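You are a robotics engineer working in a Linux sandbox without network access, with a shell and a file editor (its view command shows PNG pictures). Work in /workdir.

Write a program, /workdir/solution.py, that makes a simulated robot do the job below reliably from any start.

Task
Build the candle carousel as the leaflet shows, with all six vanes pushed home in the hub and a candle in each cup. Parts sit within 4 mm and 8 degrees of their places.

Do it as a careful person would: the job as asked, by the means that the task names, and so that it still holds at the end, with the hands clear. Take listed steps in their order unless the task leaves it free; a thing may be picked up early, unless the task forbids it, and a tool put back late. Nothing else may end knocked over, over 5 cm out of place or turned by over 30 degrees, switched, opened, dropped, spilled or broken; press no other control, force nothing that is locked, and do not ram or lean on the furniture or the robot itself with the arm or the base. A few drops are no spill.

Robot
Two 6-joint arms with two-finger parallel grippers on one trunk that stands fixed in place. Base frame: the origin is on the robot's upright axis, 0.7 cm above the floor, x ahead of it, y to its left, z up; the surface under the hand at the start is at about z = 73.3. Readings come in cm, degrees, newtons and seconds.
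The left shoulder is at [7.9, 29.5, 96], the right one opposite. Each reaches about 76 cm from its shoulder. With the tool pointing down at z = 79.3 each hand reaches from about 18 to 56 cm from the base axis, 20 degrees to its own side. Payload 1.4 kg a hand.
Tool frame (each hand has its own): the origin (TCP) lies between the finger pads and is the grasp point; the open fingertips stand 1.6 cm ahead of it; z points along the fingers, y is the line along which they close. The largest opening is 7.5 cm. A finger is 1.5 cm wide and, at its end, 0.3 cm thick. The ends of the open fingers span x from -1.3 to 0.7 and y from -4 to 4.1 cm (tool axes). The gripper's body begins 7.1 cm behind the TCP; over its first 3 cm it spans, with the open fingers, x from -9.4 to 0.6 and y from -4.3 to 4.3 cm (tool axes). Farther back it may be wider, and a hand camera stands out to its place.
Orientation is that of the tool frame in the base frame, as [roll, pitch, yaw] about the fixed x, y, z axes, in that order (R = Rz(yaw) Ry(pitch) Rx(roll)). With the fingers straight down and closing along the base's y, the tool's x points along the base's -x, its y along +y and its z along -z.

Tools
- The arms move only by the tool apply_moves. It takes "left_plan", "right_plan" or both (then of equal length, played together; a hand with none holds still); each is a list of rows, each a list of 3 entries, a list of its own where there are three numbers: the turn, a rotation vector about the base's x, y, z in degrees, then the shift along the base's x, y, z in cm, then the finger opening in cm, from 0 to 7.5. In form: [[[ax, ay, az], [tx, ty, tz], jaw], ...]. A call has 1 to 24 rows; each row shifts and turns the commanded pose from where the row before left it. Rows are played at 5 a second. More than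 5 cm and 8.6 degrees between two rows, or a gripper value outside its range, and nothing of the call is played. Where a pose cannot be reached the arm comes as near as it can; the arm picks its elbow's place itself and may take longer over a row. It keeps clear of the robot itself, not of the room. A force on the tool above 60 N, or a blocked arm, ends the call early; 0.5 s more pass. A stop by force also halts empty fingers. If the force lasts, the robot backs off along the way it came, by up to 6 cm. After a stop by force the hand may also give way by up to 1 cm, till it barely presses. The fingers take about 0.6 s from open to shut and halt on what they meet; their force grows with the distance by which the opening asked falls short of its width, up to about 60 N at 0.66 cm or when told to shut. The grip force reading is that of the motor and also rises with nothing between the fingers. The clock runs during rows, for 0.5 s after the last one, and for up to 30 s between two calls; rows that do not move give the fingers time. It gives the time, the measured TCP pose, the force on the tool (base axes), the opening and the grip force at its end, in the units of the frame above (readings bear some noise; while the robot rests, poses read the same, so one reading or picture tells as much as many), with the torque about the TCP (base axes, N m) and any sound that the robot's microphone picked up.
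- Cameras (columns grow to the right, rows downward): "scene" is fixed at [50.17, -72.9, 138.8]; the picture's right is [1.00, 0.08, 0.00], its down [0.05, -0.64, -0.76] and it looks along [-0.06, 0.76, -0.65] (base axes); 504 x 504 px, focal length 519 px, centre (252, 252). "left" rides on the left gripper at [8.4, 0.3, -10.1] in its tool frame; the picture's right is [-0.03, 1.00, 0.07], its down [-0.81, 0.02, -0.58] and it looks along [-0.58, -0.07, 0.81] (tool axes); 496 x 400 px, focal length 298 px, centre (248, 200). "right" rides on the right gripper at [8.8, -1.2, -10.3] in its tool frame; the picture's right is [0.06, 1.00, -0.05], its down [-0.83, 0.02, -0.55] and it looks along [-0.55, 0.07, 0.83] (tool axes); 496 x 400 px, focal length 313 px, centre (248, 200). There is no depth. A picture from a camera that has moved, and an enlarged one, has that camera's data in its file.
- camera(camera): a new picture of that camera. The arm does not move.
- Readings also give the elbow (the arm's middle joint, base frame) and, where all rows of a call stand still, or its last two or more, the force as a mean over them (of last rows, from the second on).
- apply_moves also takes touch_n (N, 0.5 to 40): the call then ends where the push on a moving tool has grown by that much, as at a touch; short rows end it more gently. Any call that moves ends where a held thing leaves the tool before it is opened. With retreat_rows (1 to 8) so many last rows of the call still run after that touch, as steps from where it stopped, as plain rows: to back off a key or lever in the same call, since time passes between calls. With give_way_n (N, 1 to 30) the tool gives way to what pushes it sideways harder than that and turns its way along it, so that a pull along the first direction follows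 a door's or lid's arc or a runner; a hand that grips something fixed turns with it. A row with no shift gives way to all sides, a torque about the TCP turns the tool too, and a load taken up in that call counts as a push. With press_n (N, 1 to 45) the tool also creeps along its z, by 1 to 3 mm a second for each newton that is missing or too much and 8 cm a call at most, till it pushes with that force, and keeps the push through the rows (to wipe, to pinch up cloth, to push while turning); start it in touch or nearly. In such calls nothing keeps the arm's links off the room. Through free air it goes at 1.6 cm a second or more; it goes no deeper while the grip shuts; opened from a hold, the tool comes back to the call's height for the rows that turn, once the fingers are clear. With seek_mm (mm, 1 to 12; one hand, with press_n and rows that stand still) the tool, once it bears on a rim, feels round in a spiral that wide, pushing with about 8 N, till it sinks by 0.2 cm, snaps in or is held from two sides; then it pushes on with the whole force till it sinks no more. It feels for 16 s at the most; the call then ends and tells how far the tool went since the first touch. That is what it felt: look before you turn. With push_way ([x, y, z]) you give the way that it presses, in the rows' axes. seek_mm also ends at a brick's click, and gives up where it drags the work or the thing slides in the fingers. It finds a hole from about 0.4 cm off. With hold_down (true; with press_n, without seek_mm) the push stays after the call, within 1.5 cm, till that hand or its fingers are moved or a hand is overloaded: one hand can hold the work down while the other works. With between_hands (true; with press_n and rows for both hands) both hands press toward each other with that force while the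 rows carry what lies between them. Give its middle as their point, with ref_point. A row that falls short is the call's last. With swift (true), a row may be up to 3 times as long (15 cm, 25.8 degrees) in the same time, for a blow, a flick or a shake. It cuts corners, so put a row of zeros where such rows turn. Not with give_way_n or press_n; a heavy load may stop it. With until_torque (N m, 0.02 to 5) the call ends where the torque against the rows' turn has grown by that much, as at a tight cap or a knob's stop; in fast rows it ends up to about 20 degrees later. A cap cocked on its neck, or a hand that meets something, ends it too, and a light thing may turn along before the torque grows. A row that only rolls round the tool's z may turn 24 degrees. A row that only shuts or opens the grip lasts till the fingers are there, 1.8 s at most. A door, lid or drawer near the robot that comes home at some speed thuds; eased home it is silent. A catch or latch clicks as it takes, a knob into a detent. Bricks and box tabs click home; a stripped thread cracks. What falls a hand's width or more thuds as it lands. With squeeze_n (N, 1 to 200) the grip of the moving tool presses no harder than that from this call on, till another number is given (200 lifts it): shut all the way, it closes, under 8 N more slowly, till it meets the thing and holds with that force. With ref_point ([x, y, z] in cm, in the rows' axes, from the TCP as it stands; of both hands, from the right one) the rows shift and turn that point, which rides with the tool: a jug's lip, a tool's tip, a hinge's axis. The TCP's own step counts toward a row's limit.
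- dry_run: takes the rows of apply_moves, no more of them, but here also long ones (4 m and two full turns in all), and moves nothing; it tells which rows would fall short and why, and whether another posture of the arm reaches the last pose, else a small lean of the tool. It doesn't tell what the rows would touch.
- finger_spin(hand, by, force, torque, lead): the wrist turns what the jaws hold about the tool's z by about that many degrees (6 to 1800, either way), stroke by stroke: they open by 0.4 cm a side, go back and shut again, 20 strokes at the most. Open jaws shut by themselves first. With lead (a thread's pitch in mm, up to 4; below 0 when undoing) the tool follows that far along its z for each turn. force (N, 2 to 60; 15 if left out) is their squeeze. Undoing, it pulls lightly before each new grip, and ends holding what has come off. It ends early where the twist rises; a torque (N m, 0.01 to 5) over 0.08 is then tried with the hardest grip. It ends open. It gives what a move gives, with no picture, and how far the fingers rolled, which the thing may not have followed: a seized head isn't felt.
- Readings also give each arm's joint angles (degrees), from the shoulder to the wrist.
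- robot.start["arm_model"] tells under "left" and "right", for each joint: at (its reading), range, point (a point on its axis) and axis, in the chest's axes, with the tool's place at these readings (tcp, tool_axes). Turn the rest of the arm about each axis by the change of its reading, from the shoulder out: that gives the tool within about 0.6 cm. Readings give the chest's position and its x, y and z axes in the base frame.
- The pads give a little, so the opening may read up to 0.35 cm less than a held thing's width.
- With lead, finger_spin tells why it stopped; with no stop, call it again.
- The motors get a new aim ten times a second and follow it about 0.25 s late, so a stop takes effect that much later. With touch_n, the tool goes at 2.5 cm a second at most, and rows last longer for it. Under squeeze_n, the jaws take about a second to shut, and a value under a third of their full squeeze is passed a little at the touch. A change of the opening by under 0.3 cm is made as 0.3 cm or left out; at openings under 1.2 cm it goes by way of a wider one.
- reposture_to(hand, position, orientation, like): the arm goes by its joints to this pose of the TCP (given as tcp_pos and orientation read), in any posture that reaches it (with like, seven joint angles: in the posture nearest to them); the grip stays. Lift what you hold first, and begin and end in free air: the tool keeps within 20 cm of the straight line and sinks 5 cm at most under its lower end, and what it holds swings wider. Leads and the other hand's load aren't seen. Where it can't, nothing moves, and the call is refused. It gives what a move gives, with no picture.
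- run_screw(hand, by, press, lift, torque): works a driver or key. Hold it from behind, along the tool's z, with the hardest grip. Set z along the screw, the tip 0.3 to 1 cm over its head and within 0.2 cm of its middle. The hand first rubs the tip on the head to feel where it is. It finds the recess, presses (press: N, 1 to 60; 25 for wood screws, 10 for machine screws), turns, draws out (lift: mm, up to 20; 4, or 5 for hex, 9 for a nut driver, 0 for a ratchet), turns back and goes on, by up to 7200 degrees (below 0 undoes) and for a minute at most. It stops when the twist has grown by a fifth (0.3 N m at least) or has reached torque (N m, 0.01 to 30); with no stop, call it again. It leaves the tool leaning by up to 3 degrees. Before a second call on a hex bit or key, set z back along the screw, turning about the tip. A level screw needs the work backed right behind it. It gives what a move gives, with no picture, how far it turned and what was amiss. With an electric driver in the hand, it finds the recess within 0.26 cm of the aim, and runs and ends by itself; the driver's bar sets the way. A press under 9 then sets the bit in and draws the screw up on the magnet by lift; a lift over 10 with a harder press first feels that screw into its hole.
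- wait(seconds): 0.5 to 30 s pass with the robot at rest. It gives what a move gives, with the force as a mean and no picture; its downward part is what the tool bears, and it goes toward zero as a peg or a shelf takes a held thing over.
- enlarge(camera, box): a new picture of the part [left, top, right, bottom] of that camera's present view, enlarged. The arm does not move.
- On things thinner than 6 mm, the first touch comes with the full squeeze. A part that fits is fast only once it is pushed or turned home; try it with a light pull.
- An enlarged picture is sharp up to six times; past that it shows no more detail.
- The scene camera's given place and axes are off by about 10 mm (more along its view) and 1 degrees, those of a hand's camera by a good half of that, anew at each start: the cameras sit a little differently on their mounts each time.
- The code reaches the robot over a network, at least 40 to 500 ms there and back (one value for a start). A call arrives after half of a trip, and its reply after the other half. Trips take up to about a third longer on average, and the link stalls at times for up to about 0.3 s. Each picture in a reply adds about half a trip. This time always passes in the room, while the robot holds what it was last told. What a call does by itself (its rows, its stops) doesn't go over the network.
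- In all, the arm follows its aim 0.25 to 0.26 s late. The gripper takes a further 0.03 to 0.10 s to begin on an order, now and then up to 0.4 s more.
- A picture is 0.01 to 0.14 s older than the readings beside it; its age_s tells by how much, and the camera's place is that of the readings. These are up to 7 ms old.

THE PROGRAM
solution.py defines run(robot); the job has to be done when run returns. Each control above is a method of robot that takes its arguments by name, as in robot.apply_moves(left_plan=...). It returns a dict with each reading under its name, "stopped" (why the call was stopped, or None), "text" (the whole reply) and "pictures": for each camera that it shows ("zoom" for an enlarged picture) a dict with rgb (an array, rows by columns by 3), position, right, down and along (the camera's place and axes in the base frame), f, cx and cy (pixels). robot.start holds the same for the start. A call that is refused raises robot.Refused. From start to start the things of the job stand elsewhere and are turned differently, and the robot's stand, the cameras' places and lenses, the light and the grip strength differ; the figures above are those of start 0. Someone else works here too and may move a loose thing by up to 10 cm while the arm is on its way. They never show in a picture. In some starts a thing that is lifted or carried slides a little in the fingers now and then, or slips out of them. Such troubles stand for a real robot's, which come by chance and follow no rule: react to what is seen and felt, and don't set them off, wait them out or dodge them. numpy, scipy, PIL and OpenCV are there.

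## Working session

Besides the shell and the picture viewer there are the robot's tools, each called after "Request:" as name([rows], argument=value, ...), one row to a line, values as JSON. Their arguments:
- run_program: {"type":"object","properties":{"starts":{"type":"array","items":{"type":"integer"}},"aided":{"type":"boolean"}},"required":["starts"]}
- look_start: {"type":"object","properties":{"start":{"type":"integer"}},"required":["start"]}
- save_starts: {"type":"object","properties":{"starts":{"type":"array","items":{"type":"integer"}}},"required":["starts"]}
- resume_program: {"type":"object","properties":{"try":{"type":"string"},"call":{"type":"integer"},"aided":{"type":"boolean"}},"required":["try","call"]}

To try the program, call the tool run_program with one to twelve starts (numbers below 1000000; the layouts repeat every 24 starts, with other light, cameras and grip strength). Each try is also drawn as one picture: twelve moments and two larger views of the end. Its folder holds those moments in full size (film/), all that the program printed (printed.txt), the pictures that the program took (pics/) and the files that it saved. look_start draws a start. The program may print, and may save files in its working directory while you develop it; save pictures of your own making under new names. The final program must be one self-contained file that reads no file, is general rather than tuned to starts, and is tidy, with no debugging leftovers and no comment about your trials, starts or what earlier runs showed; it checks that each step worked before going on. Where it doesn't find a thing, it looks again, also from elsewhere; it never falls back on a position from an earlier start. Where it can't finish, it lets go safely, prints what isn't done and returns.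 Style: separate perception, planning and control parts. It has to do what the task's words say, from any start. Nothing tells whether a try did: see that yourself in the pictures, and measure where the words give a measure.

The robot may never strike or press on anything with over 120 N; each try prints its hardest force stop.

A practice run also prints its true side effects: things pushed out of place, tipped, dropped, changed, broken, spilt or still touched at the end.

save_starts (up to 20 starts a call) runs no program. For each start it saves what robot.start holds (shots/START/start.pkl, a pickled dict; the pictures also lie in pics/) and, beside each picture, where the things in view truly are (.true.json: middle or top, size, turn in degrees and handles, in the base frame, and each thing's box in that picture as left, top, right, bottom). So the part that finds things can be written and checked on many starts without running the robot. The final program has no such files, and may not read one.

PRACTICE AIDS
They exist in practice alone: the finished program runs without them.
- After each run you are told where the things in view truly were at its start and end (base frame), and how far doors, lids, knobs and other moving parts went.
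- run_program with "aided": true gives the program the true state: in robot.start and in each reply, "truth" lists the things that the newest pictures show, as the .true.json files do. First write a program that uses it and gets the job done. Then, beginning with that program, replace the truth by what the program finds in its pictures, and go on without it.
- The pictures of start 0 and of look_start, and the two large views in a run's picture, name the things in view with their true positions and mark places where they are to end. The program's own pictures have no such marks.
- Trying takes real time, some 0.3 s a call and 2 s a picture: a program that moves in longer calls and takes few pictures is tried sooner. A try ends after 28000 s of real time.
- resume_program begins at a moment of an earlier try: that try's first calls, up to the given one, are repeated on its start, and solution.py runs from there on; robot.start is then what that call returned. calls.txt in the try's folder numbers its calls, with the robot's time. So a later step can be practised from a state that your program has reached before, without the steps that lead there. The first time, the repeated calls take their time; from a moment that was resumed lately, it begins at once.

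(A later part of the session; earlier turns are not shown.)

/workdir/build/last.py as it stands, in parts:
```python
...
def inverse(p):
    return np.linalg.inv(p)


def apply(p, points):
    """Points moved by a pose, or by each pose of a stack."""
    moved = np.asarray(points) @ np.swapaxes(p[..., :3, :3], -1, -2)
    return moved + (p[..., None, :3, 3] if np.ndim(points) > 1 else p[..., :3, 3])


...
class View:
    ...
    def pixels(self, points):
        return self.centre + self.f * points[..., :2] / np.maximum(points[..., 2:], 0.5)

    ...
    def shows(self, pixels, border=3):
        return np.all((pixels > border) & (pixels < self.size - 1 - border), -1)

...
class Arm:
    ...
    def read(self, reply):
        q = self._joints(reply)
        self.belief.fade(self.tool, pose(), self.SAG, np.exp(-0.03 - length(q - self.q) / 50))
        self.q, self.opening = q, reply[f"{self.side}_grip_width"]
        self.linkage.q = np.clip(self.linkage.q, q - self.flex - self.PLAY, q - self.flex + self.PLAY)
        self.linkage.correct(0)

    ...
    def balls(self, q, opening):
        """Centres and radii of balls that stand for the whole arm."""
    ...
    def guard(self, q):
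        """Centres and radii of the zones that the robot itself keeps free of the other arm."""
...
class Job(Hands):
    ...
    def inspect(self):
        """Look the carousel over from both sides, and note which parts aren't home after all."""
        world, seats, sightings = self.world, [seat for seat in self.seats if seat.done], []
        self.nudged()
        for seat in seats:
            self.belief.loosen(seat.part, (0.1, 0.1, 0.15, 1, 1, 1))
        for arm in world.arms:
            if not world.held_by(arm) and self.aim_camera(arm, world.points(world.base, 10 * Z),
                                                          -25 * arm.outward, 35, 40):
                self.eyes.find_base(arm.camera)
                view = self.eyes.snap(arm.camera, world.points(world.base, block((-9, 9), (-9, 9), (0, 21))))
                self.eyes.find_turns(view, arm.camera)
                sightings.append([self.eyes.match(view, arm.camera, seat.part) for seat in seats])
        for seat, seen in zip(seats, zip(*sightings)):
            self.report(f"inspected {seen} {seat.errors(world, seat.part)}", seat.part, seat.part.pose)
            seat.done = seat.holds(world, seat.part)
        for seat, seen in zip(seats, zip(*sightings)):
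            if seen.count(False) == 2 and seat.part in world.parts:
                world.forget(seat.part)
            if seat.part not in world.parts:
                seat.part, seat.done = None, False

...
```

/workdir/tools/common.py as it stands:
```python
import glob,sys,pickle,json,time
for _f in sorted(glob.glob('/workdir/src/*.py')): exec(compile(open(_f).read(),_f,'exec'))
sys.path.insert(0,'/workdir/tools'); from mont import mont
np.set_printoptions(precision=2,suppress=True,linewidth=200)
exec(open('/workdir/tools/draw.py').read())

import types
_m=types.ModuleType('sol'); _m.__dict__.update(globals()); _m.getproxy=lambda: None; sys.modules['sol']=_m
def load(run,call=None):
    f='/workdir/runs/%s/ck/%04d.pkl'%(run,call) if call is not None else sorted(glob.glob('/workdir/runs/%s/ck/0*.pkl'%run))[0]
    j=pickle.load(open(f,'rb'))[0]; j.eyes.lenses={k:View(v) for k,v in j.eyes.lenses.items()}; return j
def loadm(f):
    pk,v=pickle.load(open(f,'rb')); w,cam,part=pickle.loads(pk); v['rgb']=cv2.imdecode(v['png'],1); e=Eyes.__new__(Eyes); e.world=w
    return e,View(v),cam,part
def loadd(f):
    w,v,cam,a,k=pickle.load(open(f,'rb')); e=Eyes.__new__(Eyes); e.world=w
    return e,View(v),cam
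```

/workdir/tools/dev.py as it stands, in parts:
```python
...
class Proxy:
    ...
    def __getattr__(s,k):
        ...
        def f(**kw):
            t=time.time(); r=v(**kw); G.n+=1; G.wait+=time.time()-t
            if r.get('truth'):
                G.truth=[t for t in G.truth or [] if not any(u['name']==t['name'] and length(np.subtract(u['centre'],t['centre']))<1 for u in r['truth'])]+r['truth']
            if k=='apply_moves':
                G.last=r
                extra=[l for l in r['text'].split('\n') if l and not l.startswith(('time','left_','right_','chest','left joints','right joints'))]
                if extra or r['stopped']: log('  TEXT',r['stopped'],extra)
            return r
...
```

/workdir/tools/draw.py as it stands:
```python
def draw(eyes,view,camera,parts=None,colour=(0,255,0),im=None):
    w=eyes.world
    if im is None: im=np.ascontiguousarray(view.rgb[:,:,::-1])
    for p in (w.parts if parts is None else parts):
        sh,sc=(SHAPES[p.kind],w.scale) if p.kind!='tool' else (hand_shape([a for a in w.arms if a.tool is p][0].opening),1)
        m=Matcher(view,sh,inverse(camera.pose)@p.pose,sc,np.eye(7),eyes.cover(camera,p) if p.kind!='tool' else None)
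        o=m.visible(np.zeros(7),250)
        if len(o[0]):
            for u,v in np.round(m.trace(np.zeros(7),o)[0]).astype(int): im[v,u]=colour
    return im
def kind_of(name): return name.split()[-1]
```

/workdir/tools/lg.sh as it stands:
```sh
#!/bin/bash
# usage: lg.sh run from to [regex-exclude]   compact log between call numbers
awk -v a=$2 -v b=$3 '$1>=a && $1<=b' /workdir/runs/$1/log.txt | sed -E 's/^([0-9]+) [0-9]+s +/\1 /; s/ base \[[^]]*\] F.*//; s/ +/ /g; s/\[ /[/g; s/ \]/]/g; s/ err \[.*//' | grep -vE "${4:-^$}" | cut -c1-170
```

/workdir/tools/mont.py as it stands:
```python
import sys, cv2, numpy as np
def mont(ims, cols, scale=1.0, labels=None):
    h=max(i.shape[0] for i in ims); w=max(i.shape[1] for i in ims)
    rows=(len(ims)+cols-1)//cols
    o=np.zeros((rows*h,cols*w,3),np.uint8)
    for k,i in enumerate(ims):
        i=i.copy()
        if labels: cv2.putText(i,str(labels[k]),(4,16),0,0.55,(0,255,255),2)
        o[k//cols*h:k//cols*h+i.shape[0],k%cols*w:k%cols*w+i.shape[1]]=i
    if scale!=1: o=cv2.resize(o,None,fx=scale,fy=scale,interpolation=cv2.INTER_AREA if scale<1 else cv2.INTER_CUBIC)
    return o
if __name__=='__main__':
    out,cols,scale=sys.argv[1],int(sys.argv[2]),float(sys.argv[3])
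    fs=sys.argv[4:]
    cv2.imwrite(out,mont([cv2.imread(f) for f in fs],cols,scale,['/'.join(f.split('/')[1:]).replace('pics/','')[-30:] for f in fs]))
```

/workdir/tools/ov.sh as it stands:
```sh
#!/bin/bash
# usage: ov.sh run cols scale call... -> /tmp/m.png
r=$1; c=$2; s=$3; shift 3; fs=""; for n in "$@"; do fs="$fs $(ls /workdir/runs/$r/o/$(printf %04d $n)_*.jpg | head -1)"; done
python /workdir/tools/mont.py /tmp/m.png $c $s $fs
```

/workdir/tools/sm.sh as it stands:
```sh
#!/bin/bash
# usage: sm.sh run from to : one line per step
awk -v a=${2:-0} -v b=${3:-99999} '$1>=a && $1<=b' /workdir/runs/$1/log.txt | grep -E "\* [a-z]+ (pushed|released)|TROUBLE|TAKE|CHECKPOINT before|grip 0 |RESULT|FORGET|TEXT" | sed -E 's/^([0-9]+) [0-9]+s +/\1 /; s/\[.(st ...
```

View /tmp/m.png

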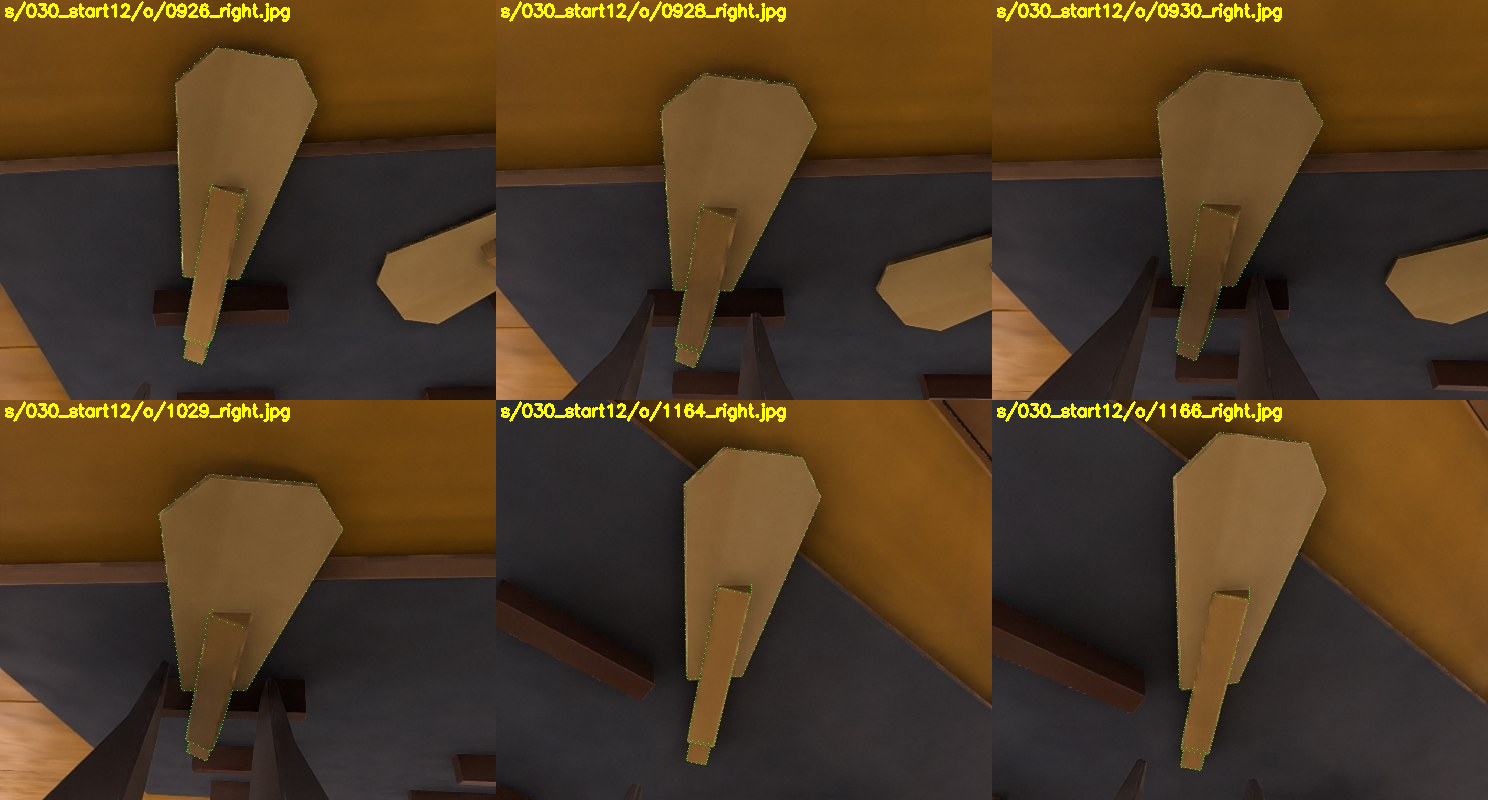

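```bash
cd /workdir
tools/sm.sh 030_start14 0 | cut -c1-330; tools/sm.sh 030_start13 464 | cut -c1-330
```

```text
29 FORGET candle [46.46 -19.47 76.71];43 FORGET post [55.66 34.25 83.39];59 FORGET candle [56.1 -19.19 75.99];
60 turntable;60 l:turntable [53 15 84.84] t30 y-12;g0.48;2N:0.01;5N:0.03;rel [0.01 0.01 0.04];
99 candle;99 l:candle [60 18 77.83] t25 y2;g1.66;113 r:candle [35 8 78.03] t25 y36;g1.66;2N:-0.06;5N:-0.01;rel [-0.03 0.02 0.21];
158 candle;158 l:candle [48 38 77.7] t25 y-12;g1.66;2N:-0.11;5N:-0.1;rel [0.01 0.04 0.68];
205 candle;205 l:candle [48 33 77.65] t30 y-1;g1.64;2N:0.18;5N:-0.06;rel [-0.01 0.01 0.53];
243 candle;243 l:candle [59 25 75.63] t40 y-121;246 TROUBLE the candle is not where it was ;246 FORGET candle [59.24 25.06 75.63];252 FORGET candle [55.67 -19.02 75.65];
258 candle;258 l:candle [58 23 77.69] t5 y-120;g1.66;2N:-0.01;5N:-0.01;rel [0.01 0.05 0.28];
301 post;301 l:post [54 28 83.54] t40 y-1;g1.55;2N:0.01;5N:-0.01;rel [-0.01 0.03 0.13];
353 post;353 l:post [54 34 83.54] t20 y-0;g1.55;2N:-0.04;5N:-0.05;rel [-0.02 0.02 0.08];
392 bridge;392 l:bridge [33 -3 75.89] t45 y-66;g2.5;2N:0.06;5N:0.07;rel [0.02 0.1 0.47];
463 hub;463 r:hub [35 17 77.79] t35 y52;g1.45;2N:-0.04;5N:-0.07;rel [-0.02 0.17 0.68];
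508 vane;508 r:vane [46 -34 77.47] t8 y-268;g0.99;522 l:vane [33 -10 88.96] t60 y-103;g0.11;539 r:hub [48 -1 96.41] t64 y25;g5.0;8N:0.96;14N:0.01;20N:-0.;rel [-0.13 0.09 0.6];
579 vane;579 r:vane [34 -39 75.93] t1 y-85;g0.99;591 l:vane [43 -21 88.41] t59 y24;g0.11;609 r:hub [48 -1 96.48] t65 y-0;g5.0;8N:1.01;14N:0.06;20N:0.;rel [-0.1 0.1 0.45];
658 vane;658 r:vane [56 -39 76.02] t10 y51;g1.01;674 l:vane [44 27 90.03] t44 y7;g0.11;695 r:hub [48 -1 96.5] t66 y-0;g5.0;8N:0.66;14N:0.05;20N:0.02;rel [-0.26 0.16 1.17];
737 vane;737 r:vane [36 -22 75.86] t4 y-18;740 TROUBLE the vane has moved ;
747 bridge;747 r:bridge [47 -1 91.28] t45 y-268;g2.5;2N:0.06;5N:0.;rel [0.08 0.78 3.54];768 TROUBLE the bridge is not home ;
770 bridge;770 r:bridge [48. -1 91] t45 y-266;g2.48;783 TEXT None ['heard: thud'];863 TEXT stopped in row 7 (right hand): the force on the tool passed its limit at 269 N (the readings are from after the stop); the commanded pose is now the measured one ['stops so far: 1, the hardest at 269 N', 'stopped in row 7 (right hand): the
890 candle;890 r:candle [42 -6 80.21] t41 y45;891 TEXT None ['stops so far: 1, the hardest at 269 N'];892 TEXT None ['stops so far: 1, the hardest at 269 N'];894 TEXT None ['stops so far: 1, the hardest at 269 N'];896 TEXT None ['stops so far: 1, the hardest at 269 N'];897 TEXT None ['stops so far: 1, the hardest at 269 N'];898 
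917 candle;917 l:candle [42 3 79.92] t65 y-100;918 TEXT None ['stops so far: 1, the hardest at 269 N'];919 TEXT None ['stops so far: 1, the hardest at 269 N'];921 TEXT None ['stops so far: 1, the hardest at 269 N'];923 TEXT None ['stops so far: 1, the hardest at 269 N'];924 TEXT None ['stops so far: 1, the hardest at 269 N'];926
939 candle;940 TEXT None ['stops so far: 1, the hardest at 269 N'];941 TEXT None ['stops so far: 1, the hardest at 269 N'];942 TEXT None ['stops so far: 1, the hardest at 269 N'];943 TEXT None ['stops so far: 1, the hardest at 269 N'];944 TEXT None ['stops so far: 1, the hardest at 269 N'];945 TEXT None ['stops so far: 1, the ha
1044 candle;1044 l:candle [35 -11 78.33] t40 y-61;1045 TEXT None ['stops so far: 1, the hardest at 269 N'];1046 TEXT None ['stops so far: 1, the hardest at 269 N'];1048 TEXT None ['stops so far: 1, the hardest at 269 N'];1050 TEXT None ['stops so far: 1, the hardest at 269 N'];1051 TEXT None ['stops so far: 1, the hardest at 269
1236 candle;1237 TEXT None ['stops so far: 1, the hardest at 269 N'];1238 TEXT None ['stops so far: 1, the hardest at 269 N'];1238 TROUBLE the candle or its seat is out of sight ;1241 TEXT None ['stops so far: 1, the hardest at 269 N'];1242 TEXT None ['stops so far: 1, the hardest at 269 N'];1243 TEXT None ['stops so far: 1, the

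rel [0.23 0.91 8.54];464 TROUBLE the candle is not home ;
466 post;466 l:post [56 37 82.03] t20 y-0;g1.49;2N:-0.03;5N:-0.01;rel [-0.02 0.02 0.2];
511 post;511 l:post [57 43 81.73] t20 y-0;g1.49;2N:-0.1;5N:-0.08;rel [-0.06 0.01 0.27];
552 bridge;552 r:bridge [32 16 74.22] t45 y82;g2.41;2N:0.03;5N:0.12;rel [0.07 0.1 0.72];
610 hub;610 l:hub [36 32 76.13] t20 y-19;g1.39;2N:-0.05;5N:-0.08;rel [-0.05 0.11 0.76];
653 vane;653 r:vane [33 -7 75.61] t5 y87;g0.96;668 l:vane [33 -10 87.45] t59 y-105;g0.1;687 r:hub [46 8 94.74] t65 y70;g4.88;8N:0.1;14N:-0.;rel [-0.07 0.09 1.6];
736 vane;736 r:vane [40 -23 75.59] t6 y84;g0.96;750 l:vane [41 -21 86.94] t79 y-80;g0.1;772 r:hub [46 9 94.83] t65 y-0;g4.88;8N:0.17;14N:0.14;rel [0. 0.02 1.45];
810 vane;810 r:vane [49 -24 75.53] t6 y84;g0.96;823 l:vane [41 -21 86.6] t79 y-79;g0.1;846 r:hub [45 9 94.97] t66 y0;g4.88;8N:0.65;14N:0.16;20N:0.18;rel [0. 0.04 1.95];
898 vane;898 r:vane [54 -6 74.82] t17 y-4;g1.98;914 TROUBLE the fingers did not close on the vane ;
919 vane;919 r:vane [29 -23 74.45] t1 y-247;g0.96;935 l:vane [41 -21 86.45] t81 y-75;936 TEXT None ["left hand out of reach, approached as far as the arm can: row 13 (row 13: the arm would meet the robot's body; short by 1.6 cm and 3.0 degrees)"];936 TROUBLE the left arm was stopped on its way ;
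938 vane;940 l:vane [33 -21 87.22] t61 y-102;957 TROUBLE the vane is not where it was ;
964 bridge;969 TROUBLE there is no way to grasp a bridge ;970 FORGET vane [34.67 -12.05 75.16];
981 bridge;981 r:bridge [45 9 89.76] t45 y76;g2.44;994 TROUBLE the bridge can't be seated as it is held ;
996 bridge;996 TROUBLE the right arm finds no free way ;
1002 bridge;1004 TROUBLE the right arm finds no free way ;
1007 bridge;1007 TROUBLE the right arm finds no free way ;1010 RESULT ['bridge', 'hub', 'vane', 'vane', 'vane'];
```

```bash
cd /workdir && sed -i "s/('time','left_','right_','chest','left joints','right joints')/('time','left_','right_','chest','left joints','right joints','stops so far')/" tools/dev.py; tools/lg.sh 030_start17 897 1065 "see |glide|regain" | cut -c1-120 | head -62;  tools/ov.sh 030_start17 3 1 924 925 926 927 928 929 930 931 1055 1056 1057 1058 2>/dev/null
```

```text
897 TAKE right hub [52.85 4.14 95.81] cost 0.0 tilt 66 yaw 0 [-0.91 -0.53 1.58] [-0.01 0. 1.4]
905 steer 2 True 2.4->0.8 [-0.02 0.04 0.12 0.5 0.31 0.6]
908 steer 2 True 2.0->1.2 [0.04 0.02 0.19 -0.22 0.58 -0.06]
908 * tool grasping [-0.05 -0.02 -0.2 0.22 -0.58 0.06]
909 grip 0 4.87 56.4
911 * hub swung 63.835174837674145 [0.01 -0.07 -0.02 -0.66 -0.38 -0.3]
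915 steer 0 True 0.8->0.8 [-0.14 -0.17 -0.13 0.08 -0.03 -0.28]
919 steer 2 True 5.2->1.0 [-0.46 -0.86 -0.04 -0.24 -0.03 -1.15]
920 * vane at 0.25 [0.14 0.21 0.04 0.27 0.02 0.36]
922 steer 0 True 0.8->0.8 [-0.14 -0.2 -0.03 -0.35 0.15 -0.39]
923 * vane at -0.4 [0.12 0.12 0.05 0.39 -0.25 0.28]
926 * vane shaken [-0.07 -0.08 0.04 -0.06 -0.01 0.31]
932 steer 5 False 2.0->1.8 [0.2 0.53 -0.09 0.17 0.06 0.9]
939 steer 5 False 3.4->3.7 [0.17 -0.05 -0.06 -0.02 0.06 1.05]
940 * vane at 0.25 [-0.18 0.06 0.08 0.06 -0.08 -1.02]
947 steer 5 False 2.7->2.9 [0.14 -0.01 -0.07 -0. -0.02 1.08]
948 * vane at -0.4 [-0.14 0.02 0.08 0.08 0.01 -1.08]
951 * vane shaken [-0.09 -0.06 0.03 -0.33 0.44 0.07]
957 steer 5 False 1.9->1.8 [0.24 0.5 -0.11 0.26 -0.25 1.04]
964 steer 5 False 3.8->3.1 [0.12 -0.06 -0.08 0.19 0.09 1.11]
965 * vane at 0.25 [-0.22 0.1 0.09 -0.15 -0.07 -1.08]
972 steer 5 False 3.3->2.8 [0.11 -0.05 -0.07 0.07 -0.09 0.99]
973 * vane at -0.4 [-0.18 0.07 0.09 -0.11 0.18 -1.05]
976 * vane shaken [-0.13 -0. 0.06 -0.22 0.24 -0.13]
981 steer 4 True 1.9->0.8 [0.06 0.01 -0.11 0.42 -0.52 0.47]
986 steer 3 True 4.1->0.3 [-0.28 -0.59 0.01 0.21 -0.54 0.22]
987 * vane at 0.25 [0.3 0.61 0.03 -0.2 0.54 -0.19]
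995 steer 6 False 1.2->2.5 [-0.27 -0.43 -0.13 0.35 -0.48 0.42]
996 * vane at -0.4 [0.2 0.19 0.16 -0.13 0.4 -0.58]
999 * vane shaken [-0.15 0.02 -0.01 -0.48 0.5 -0.01]
1000 TROUBLE the vane does not go in ['step', 'fit_vane', 'start_in', 'enter']
1000 CHECKPOINT stock scale 0.9832
1002 grip 6.52 6.54 0.1
1004 CHECKPOINT before vane scale 0.9832
1004 PLAN 5.4 left relay None 0.2s
1006 TAKE right hub [51.32 4.45 95.88] cost 0.0 tilt 65 yaw 60 [-0.91 -0.53 1.58] [-0.01 0. 1.4]
1013 steer 2 True 1.2->0.8 [0.07 0.07 0.09 0.26 -0.28 0.72]
1014 steer 0 True 0.9->0.9 [0.04 0.13 -0. 0.51 -0.24 1.05]
1014 * tool grasping [-0.05 -0.11 0.01 -0.51 0.24 -1.05]
1015 grip 0 4.87 56.5
1017 * hub swung 0.4271164567175276 [0.18 0.05 0. -0.14 -0.47 -0.02]
1022 steer 1 True 1.3->0.6 [-0.02 0.01 0.09 -0.17 -0.54 0.11]
1027 steer 3 True 6.0->0.9 [-0.34 -0.67 -0.04 -0.56 1.18 -0.22]
1028 * vane at 0.25 [0.13 0.35 -0.06 0.6 -0.96 -0.2]
1030 steer 0 True 0.8->0.8 [-0.19 -0.39 0.03 -0.65 1.09 0.11]
1031 * vane at -0.4 [-0.11 -0.17 -0.06 0.64 -0.88 -0.8]
1034 * vane shaken [-0.06 -0.13 0.03 -0.09 -0.19 0.15]
1037 * vane pushed 8 [1.17 0.11 1.26] [-0.09 1.17 0.03 0.07 0.33 1.21]
1040 * vane pushed 14 [0.26 0.15 0.64] [-0.13 0.26 0.05 -0.33 -0.21 -0.51]
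1043 * vane pushed 20 [0.29 0.17 0.23] [-0.15 0.29 0.06 0.11 0.08 -0.19]
1046 * vane pushed 26 [0.31 0.17 0.42] [-0.15 0.31 0.06 0.32 -0.21 -0.18]
1049 * vane pushed 32 [0.35 0.21 0.23] [-0.19 0.35 0.08 0.2 -0.09 -0.07]
1052 * vane pushed 38 [0.39 0.22 0.72] [-0.2 0.4 0.08 0.25 -0.65 -0.18]
1055 * vane pushed 44 [0.4 0.22 0.77] [-0.19 0.41 0.09 0.19 -0.71 -0.24]
1058 * vane pushed 50 [0.38 0.21 0.82] [-0.19 0.38 0.09 -0.04 -0.77 -0.27]
1060 grip 1.72 1.71 0.1
1062 grip 6.52 6.54 0.0
1065 * vane released [-0.04 0.06 3.05] [0.06 -0.04 -0.01 -1.35 -2.73 -0.15]
1065 CHECKPOINT before vane scale 0.9831
1065 PLAN 14.7 right relay (9.05, 0, 0) 2.4s
1065 TAKE right vane [38.87 -32.29 75.72] cost 3.3 tilt 2 yaw -28 [2.75 0. 0.] [0.03 0. 1.49]
```

View /tmp/m.png

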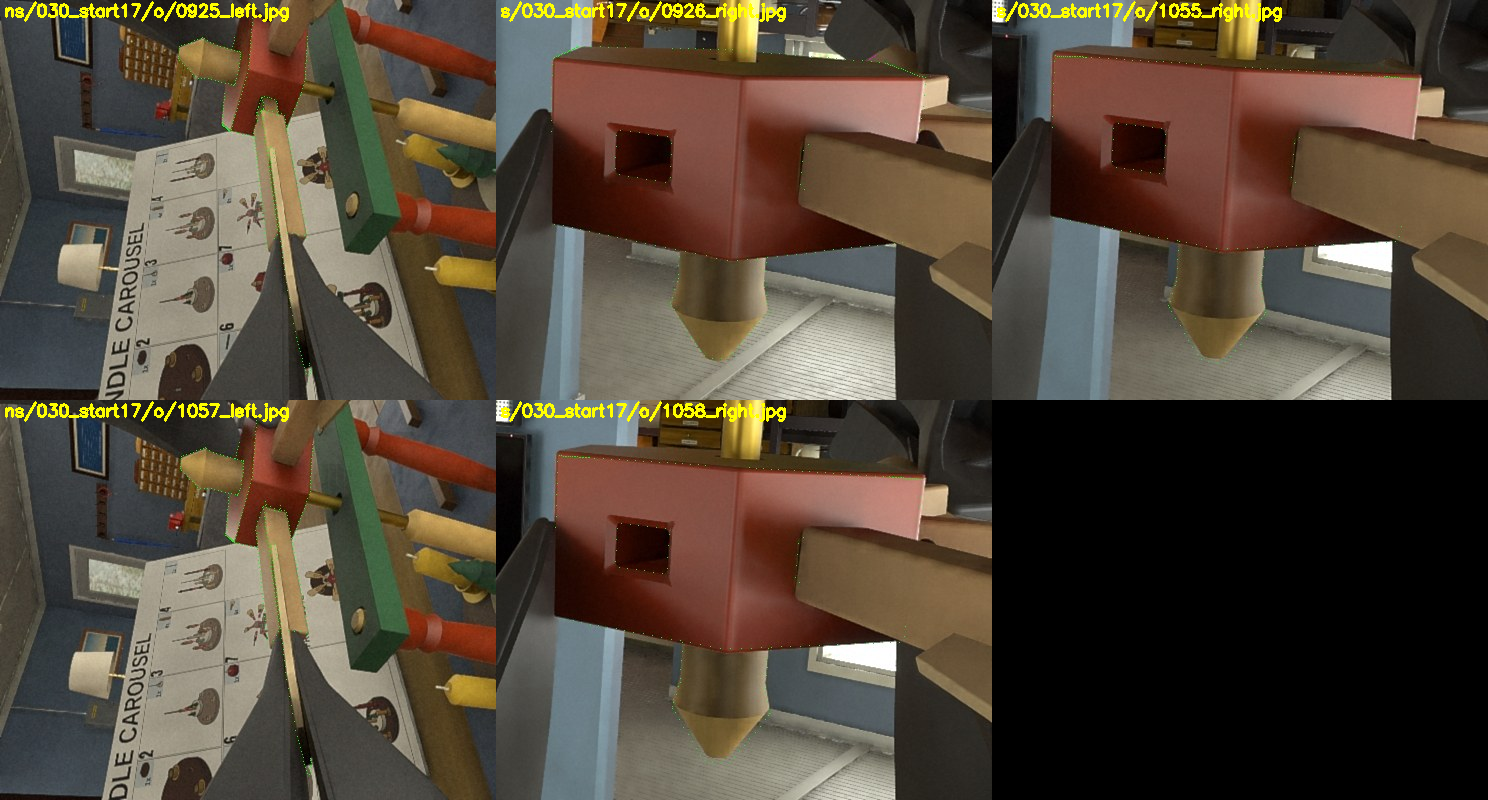

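```bash
cd /workdir && tools/lg.sh 030_start15 274 308 "scene" | cut -c1-130 | tail -n +4; tools/lg.sh 030_start13 935 958 "scene" | cut -c1-130;  python tools/mont.py /tmp/m.png 3 1 shots/15/pics/000_scene.png $(ls runs/030_start15/o/02[789]*_left.jpg | tail -n 3 | head -2) $(ls runs/030_start13/o/095[0-7]*.jpg | tail -3)
```

```text
274 CHECKPOINT before candle scale 0.9691
274 PLAN 6.1 left relay None 1.3s
274 TAKE left candle [55.9 40.7 77.18] cost 2.2 tilt 48 yaw -228 [0. 0. 3.3] [-0.33 0. 0.56]
276 glide left 3 [55.2 40.4 83.44] q [28. 47. 95. 15. -42. -105.]
277 see left candle True q0.83 n98 s2 [-0.23 -0.24 0.03 0.85 -0.53 0.99]
278 glide left 1 [55.86 40.74 80.08] q [28. 53. 92. 12. -42. -103.]
279 see left candle True q0.79 n98 s2 [0.01 0.08 0.04 0.09 -0.29 -2.76]
280 glide left 1 [55.95 40.88 78.81] q [28. 54. 95. 6. -42. -108.]
287 steer 7 False 2.5->1.7 [0. -0.2 -0.2 0.33 -0.91 0.11]
288 see left candle True q0.76 n98 s9 [0.04 0.22 -0.09 0.26 -0.59 -8.89]
297 steer 9 True 3.0->2.4 [0. -0.07 0.01 1.58 -3.63 6.95]
297 * tool grasping [0.05 0.11 -0. -1.58 3.63 -6.95]
298 grip 0 1.57 33.2
299 glide left 1 [55.75 40.89 81.63] q [28. 50. 94. 14. -42. -110.]
300 regain left candle True from 0.72 [-0.01 0.07 -0.15 -0.74 1.45 3.9]
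303 glide right 1 [25.19 -54.79 105.38] q [-51. -1. 88. 68. 1. -1.]
303 TROUBLE the left arm finds no free way ['step', 'fit_from_above', 'start_in', 'go', 'route', 'route', 'route', 'route']
303 CHECKPOINT stock scale 0.9691
304 regain left candle True from 0.86 [0. 0. 0.01 0.09 -0.13 -0.28]
305 CHECKPOINT before candle scale 0.9691
305 PLAN 2.8 left relay None 0.0s
306 TROUBLE the left arm finds no free way ['step', 'fit_from_above', 'start_in', 'go', 'route', 'route', 'route', 'route']
306 CHECKPOINT stock scale 0.9691
307 regain left candle True from 0.86 [0.01 0.01 -0.02 0.65 0.19 -4.86]
308 CHECKPOINT before candle scale 0.9691
308 PLAN 2.9 left relay None 0.0s
935 see right vane True q0.90 n113 s0 [0.01 0.03 -0.11 0.13 -0.15 -0.37]
935 TAKE left vane [41.7 -21.73 86.45] cost 0.0 tilt 81 yaw -75 [9.05 0. 0.] [-0.33 0. 0.56]
936 TEXT None ["left hand out of reach, approached as far as the arm can: row 13 (row 13: the arm would meet the robot's body; sho
936 TROUBLE the left arm was stopped on its way ['step', 'fit_vane', 'fetch', 'hand_over', '<lambda>', 'close_on', 'go', '<lambda>
936 CHECKPOINT stock scale 1.0012
937 regain right vane True from 0.90 [0.01 -0.01 -0.03 0.34 -0.6 -0.23]
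938 CHECKPOINT before vane scale 1.0012
938 PLAN 11.6 right relay (9.05, 0, 0) 0.2s
939 glide right 1 [35.96 -24.01 86.75] q [-6. 41. 89. 74. 26. 28.]
940 see right vane True q0.86 n113 s0 [0.01 -0.02 0.04 -0.1 0.03 -0.04]
940 TAKE left vane [33.51 -21.83 87.22] cost 0.0 tilt 61 yaw -102 [9.05 0. 0.] [-0.33 0. 0.56]
942 glide left 2 [28.78 -15.58 91.22] q [-74. 22. 119. -28. 16. 56.]
943 see right vane True q0.87 n113 s0 [0. 0. -0.04 0.09 0.01 -0.04]
944 see left tool True q0.76 n117 s4 [0.14 0.22 0.08 -0.3 -0.19 0.31]
944 see left vane True q0.78 n187 s23 [0.2 0.06 0.06 0.57 1.4 -0.36]
945 glide left 1 [29.66 -17.35 89.46] q [-73. 28. 114. -27. 16. 55.]
946 see right vane True q0.83 n114 s17 [0. -0.02 0.06 0.7 0.54 0.16]
947 see left tool True q0.80 n120 s12 [0.08 0.19 0.06 -0.49 -0.29 0.2]
947 see left vane True q0.89 n168 s7 [-0.01 -0.05 0.03 0.33 0.19 -0.41]
948 glide left 1 [31.3 -19.51 88.1] q [-73. 35. 108. -29. 17. 57.]
955 steer 7 False 20.0->16.2 [-0.36 0.42 -2.6 5.38 7.5 1.66]
956 regain right vane False from 0.03 
956 see right vane False q0.03 n109 s0 [-0. 0. 0. 0.01 0.02 -0.01]
956 see right tool None q0.95 n21 s6 [0.17 0.24 -0.09 -0.04 -0.06 -0.05]
957 see left tool True q0.70 n117 s7 [-0.33 0.02 -0.02 -0.2 -0.04 -0.16]
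957 see left vane False q0.30 n132 s6 [-0.01 0.05 -0.19 0.43 0.12 0.3]
957 TROUBLE the vane is not where it was ['step', 'fit_vane', 'fetch', 'hand_over', '<lambda>', 'close_on', 'check']
957 CHECKPOINT stock scale 1.0012
958 glide left 1 [30.68 -18.09 89.57] q [-75. 37. 122. -62. 21. 66.]
```

View /tmp/m.png

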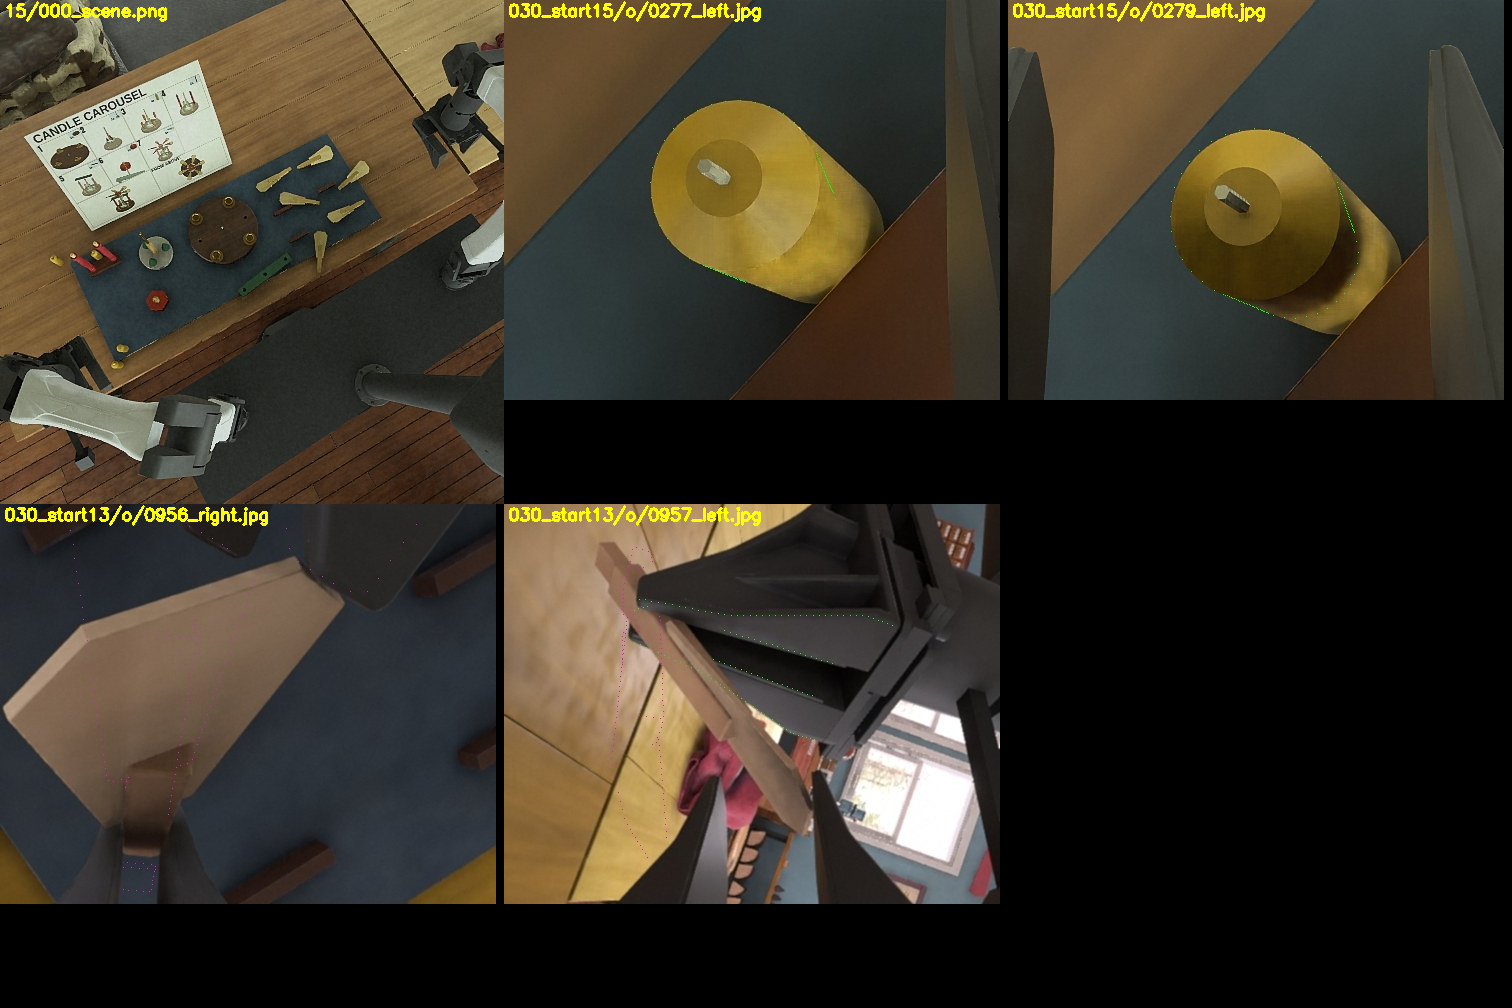

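```bash
cd /workdir && awk '$1>=941 && $1<=958' runs/030_start13/log.txt | grep -E "glide|TEXT" | cut -c1-200; awk '$1>=276 && $1<=299' runs/030_start15/log.txt | grep -E "glide|TEXT|grasping" | cut -c1-200; sed -n '948p;955p' runs/030_start13/calls.txt; ls runs/030_start13/film; grep -h TEXT runs/030_start1*/log.txt | grep -v "stops so far" | sed -E 's/^[0-9]+ [0-9]+s +//; s/[0-9]+ N/N/' | cut -c1-150 | sort | uniq -c | sort -rn | head
```

```text
942 2411s    glide left 2 [ 28.78 -15.58  91.22] q [-74.  22. 119. -28.  16.  56.] err [ 0.55 -0.62 -1.96  3.01 -1.07 -2.  ]
945 2416s    glide left 1 [ 29.66 -17.35  89.46] q [-73.  28. 114. -27.  16.  55.] err [ 0.4  -0.34 -2.44  1.44 -0.75 -1.62]
948 2420s    glide left 1 [ 31.3  -19.51  88.1 ] q [-73.  35. 108. -29.  17.  57.] err [ 0.41  0.57 -1.98 -0.31 -1.18 -1.13]
958 2437s    glide left 1 [ 30.68 -18.09  89.57] q [-75.  37. 122. -62.  21.  66.] err [ 0.36 -1.84 -0.94  3.51 -0.56 -1.51]
276 592s    glide left 3 [55.2  40.4  83.44] q [  28.   47.   95.   15.  -42. -105.] err [-0.17 -0.02 -0.11  0.35  0.1  -0.07]
278 594s    glide left 1 [55.86 40.74 80.08] q [  28.   53.   92.   12.  -42. -103.] err [-0.17  0.01  0.4  -0.29 -0.26 -0.21]
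280 599s    glide left 1 [55.95 40.88 78.81] q [  28.   54.   95.    6.  -42. -108.] err [-0.25  0.2   0.46 -0.95  0.27  0.3 ]
297 647s   * tool grasping [ 0.05  0.11 -0.   -1.58  3.63 -6.95] base [-0.06 -0.3 ] F [-0.4, -0.7, 0.9] [-3.1, 0.1, -1.7]
299 658s    glide left 1 [55.75 40.89 81.63] q [  28.   50.   94.   14.  -42. -110.] err [-0.06 -0.43  0.17 -0.11  0.    0.09]
948 1349.1 s apply_moves
955 1357.6 s apply_moves
00_0s.png
01_51s.png
02_91s.png
03_150s.png
04_243s.png
05_379s.png
06_523s.png
07_727s.png
08_897s.png
09_1107s.png
10_1293s.png
11_1566s.png
     11 TEXT None ['the right forearm leant on something, up to N']
      1 TEXT None ['heard: thud']
      1 TEXT None ["left hand out of reach, approached as far as the arm can: row 13 (row 13: the arm would meet the robot's body; short by 1.6 cm and 3.0 deg
```

View /workdir/runs/030_start13/film.png

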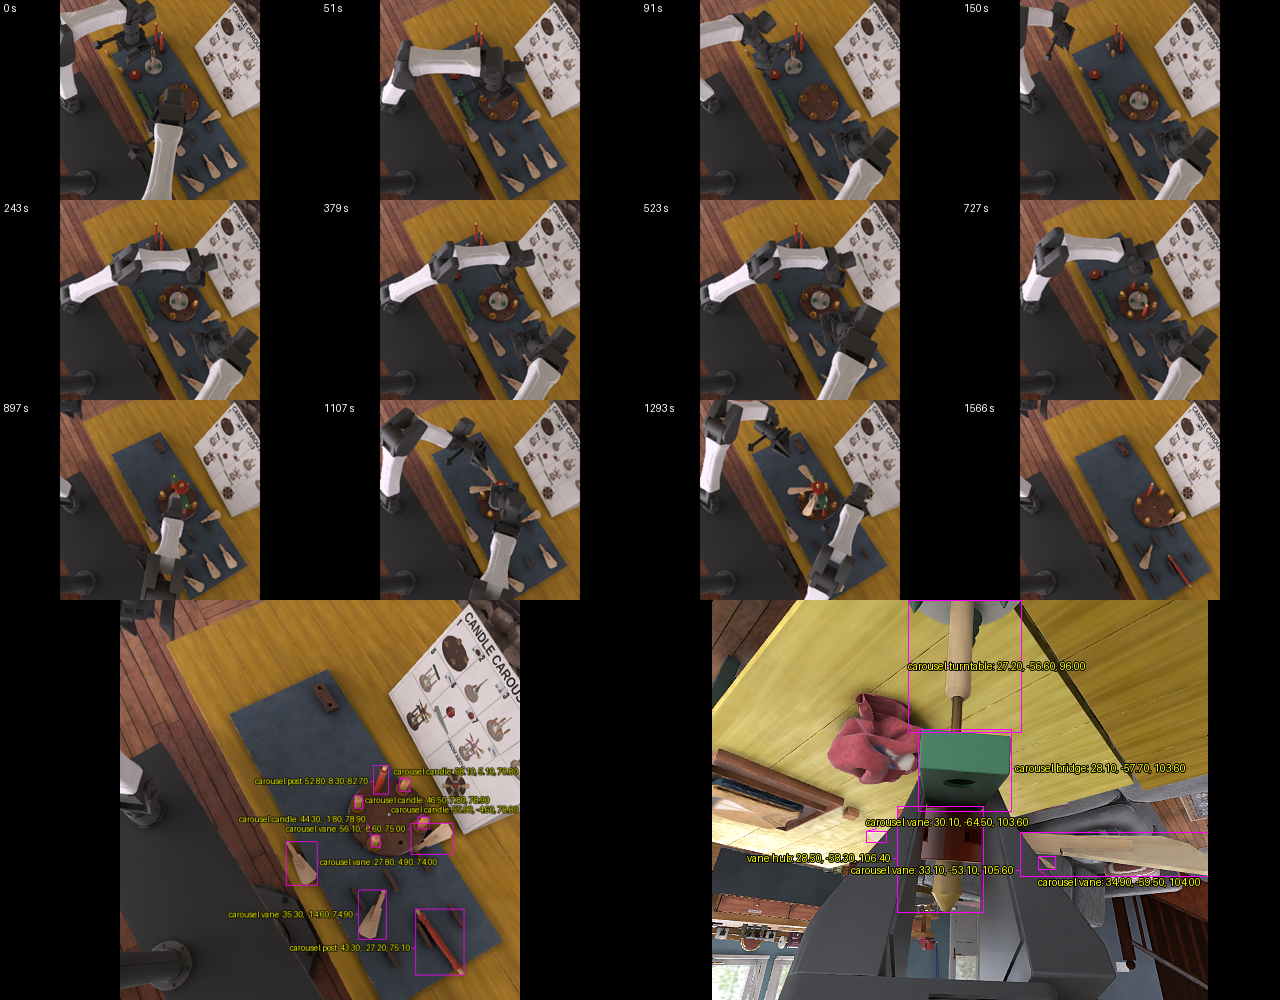

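```bash
cd /workdir && awk '$1>=850 && $1<=864' runs/030_start14/log.txt | grep -vE "see " | cut -c1-250; grep -h "inspected" runs/030_start1[2347]/log.txt | grep -E "bridge|post|turnt|hub" | sed -E 's/^([0-9]+) [0-9]+s +\* /\1 /; s/\] \[.*/]/; s/inspected //' | head -24 | tr '\n' ';'; echo; grep -h "hub swung" runs/030_start1[2347]/log.txt | sed -E 's/.*base/base/; s/F.*//' | tr '\n' ' '; grep -h "bridge at\|bridge shaken" runs/030_start12/log.txt | cut -c1-90
```

```text
850 2410s     regain right bridge True from 0.54 [-0.09 -0.21  0.75  8.96  0.24  1.28]
861 2466s    steer 10 False 26.7->3.5 [-0.17 -0.1  -3.05 -8.95  7.01  0.19]
862 2481s    glide right 1 [48.76 -5.17 96.32] q [ 31.  53.  30.  85.  10. -59.] err [ 0.    1.96  3.2  -1.6  -0.1  -0.2 ]
862 2481s   * bridge at -0.4 [ 0.33  0.24  2.87  8.89 -6.66 -0.38] base [-0.1   0.22] F [-1.5, 0.0, -0.5] [-3.4, -2.2, 9.8]
863 2491s   TEXT stopped in row 7 (right hand): the force on the tool passed its limit at 269 N (the readings are from after the stop); the commanded pose is now the measured one ['stops so far: 1, the hardest at 269 N', 'stopped in row 7 (right hand
864 2515s   TEXT None ['stops so far: 1, the hardest at 269 N']
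223 turntable (True, True) [0.03 0.04 3.77];363 turntable (True, True) [-0.1   0.14  3.67];1187 turntable (True, True) [0.   0.09 3.23];1187 post (True, True) [0.06 0.04 2.51];1187 post (True, True) [0.07 0.03 2.36];1187 bridge (True, True) [0.18 0.39 2.31];1187 hub (True, True) [0.04 0.09 1.77];1216 turntable (True, True) [0.01 0.07 3.41];1216 post (True, True) [0.08 0.04 2.91];1216 post (True, True) [0.1  0.05 2.74];1216 hub (True, True) [0.07 0.06 1.74];249 turntable (True, True) [0.16 0.11 0.22];372 turntable (True, True) [0.15 0.15 0.15];964 turntable (True,) [0.14 0.1  3.1 ];964 post (True,) [0.   0.02 1.84];964 post (True,) [-0.02  0.08  2.05];964 bridge (True,) [-0.09  0.47  1.62];964 hub (True,) [-0.03  0.01  1.95];1002 turntable (True,) [0.22 0.19 3.62];1002 post (True,) [0.02 0.03 0.59];1002 post (True,) [0.01 0.04 0.17];1002 hub (True,) [0.39 0.06 2.81];747 turntable (True, True) [0.04 0.06 3.63];747 post (True, True) [0.08 0.06 2.92];
base [-0.22 -0.52]  base [-0.22 -0.52]  base [-0.22 -0.53]  base [-0.21 -0.53]  base [-0.2  -0.56]  base [-0.27 -0.42]  base [-0.28 -0.42]  base [-0.28 -0.42]  base [-0.04 -0.14]  base [-0.03 -0.08]  base [-0.03 -0.07]  base [-0.69 -0.78]  base [-0.52 -0.87]  base [-0.55 -1.12]  base [-0.61 -2.34]  590 1561s   * bridge at 0.25 [ 0.11 -0.1   0.07 -0.33  0.16 -0.06] base [-0.14 -0.41] F [5
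599 1597s   * bridge at -0.4 [ 0.09 -0.    0.1  -0.59  0.16 -0.13] base [-0.12 -0.4 ] F [2
602 1610s   * bridge shaken [ 0.06  0.16  0.04 -0.68 -0.34  0.06] base [-0.11 -0.38] F [-5
614 1640s   * bridge at 0.25 [-0.03  0.04  0.34 -0.32 -0.44  0.11] base [-0.12 -0.35] F [4
623 1658s   * bridge at -0.4 [-0.01  0.05 -0.03 -0.37 -0.36  0.04] base [-0.11 -0.34] F [-
626 1669s   * bridge shaken [-0.2   0.23 -1.13  0.76  1.44 -0.07] base [-0.21 -0.43] F [-3
634 1697s   * bridge at 0.25 [ 0.04  0.02 -0.11 -0.19  0.97 -0.01] base [-0.21 -0.42] F [2
637 1703s   * bridge at -0.4 [-0.05  0.09 -0.41  0.09  1.15  0.02] base [-0.2 -0.4] F [1.3
```

```bash
cd /workdir && cat > /tmp/b.py <<'E'
exec(open('/workdir/tools/common.py').read())
fs=[]
for k,f in enumerate([f for s in (13,14,12,17) for f in sorted(glob.glob('runs/030_start%d/ck/disc*.pkl'%s))]):
    e,v,cam=loadd(f)
    if cam.kind!='scene': continue
    im=np.ascontiguousarray(v.rgb[:,:,::-1]); n=0
    for a in e.world.arms:
        c,r=a.balls(a.q,a.opening); gc,gr=a.guard(a.q+a.linkage.offsets)
        for cc,rr,col in ((c[r>1.5],r[r>1.5],(0,255,0)),(gc[4:5],gr[4:5],(0,0,255))):
            p=apply(inverse(cam.pose),cc)
            for px,z,R in zip(v.pixels(p),p[:,2],rr): cv2.circle(im,tuple(int(x) for x in px),int(v.f*R/z),col,1)
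        n+=v.shows(v.pixels(p),60).sum()
    if n: cv2.imwrite('/tmp/b%d.png'%k,im); fs.append((n,'/tmp/b%d.png'%k,f))
print(fs)
E
timeout 200 python /tmp/b.py
```

```text
[(np.int64(2), '/tmp/b1.png', 'runs/030_start13/ck/disc0975.pkl'), (np.int64(1), '/tmp/b3.png', 'runs/030_start14/ck/disc0016.pkl'), (np.int64(2), '/tmp/b4.png', 'runs/030_start14/ck/disc0054.pkl'), (np.int64(2), '/tmp/b5.png', 'runs/030_start14/ck/disc0251.pkl'), (np.int64(2), '/tmp/b7.png', 'runs/030_start14/ck/disc0879.pkl'), (np.int64(2), '/tmp/b10.png', 'runs/030_start14/ck/disc0960.pkl'), (np.int64(2), '/tmp/b15.png', 'runs/030_start14/ck/disc1001.pkl'), (np.int64(2), '/tmp/b20.png', 'runs/030_start14/ck/disc1032.pkl'), (np.int64(2), '/tmp/b24.png', 'runs/030_start14/ck/disc1136.pkl'), (np.int64(2), '/tmp/b29.png', 'runs/030_start14/ck/disc1185.pkl'), (np.int64(1), '/tmp/b34.png', 'runs/030_start14/ck/disc1223.pkl'), (np.int64(2), '/tmp/b39.png', 'runs/030_start12/ck/disc1046.pkl'), (np.int64(2), '/tmp/b40.png', 'runs/030_start12/ck/disc1161.pkl'), (np.int64(2), '/tmp/b41.png', 'runs/030_start12/ck/disc1191.pkl'), (np.int64(2), '/tmp/b46.png', 'runs/030_start17/ck/disc0057.pkl'), (np.int64(2), '/tmp/b47.png', 'runs/030_start17/ck/disc1078.pkl')]
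```

```bash
cd /workdir && python tools/mont.py /tmp/m.png 2 0.75 /tmp/b1.png /tmp/b4.png /tmp/b41.png /tmp/b46.png
```

```text
(no output)
```

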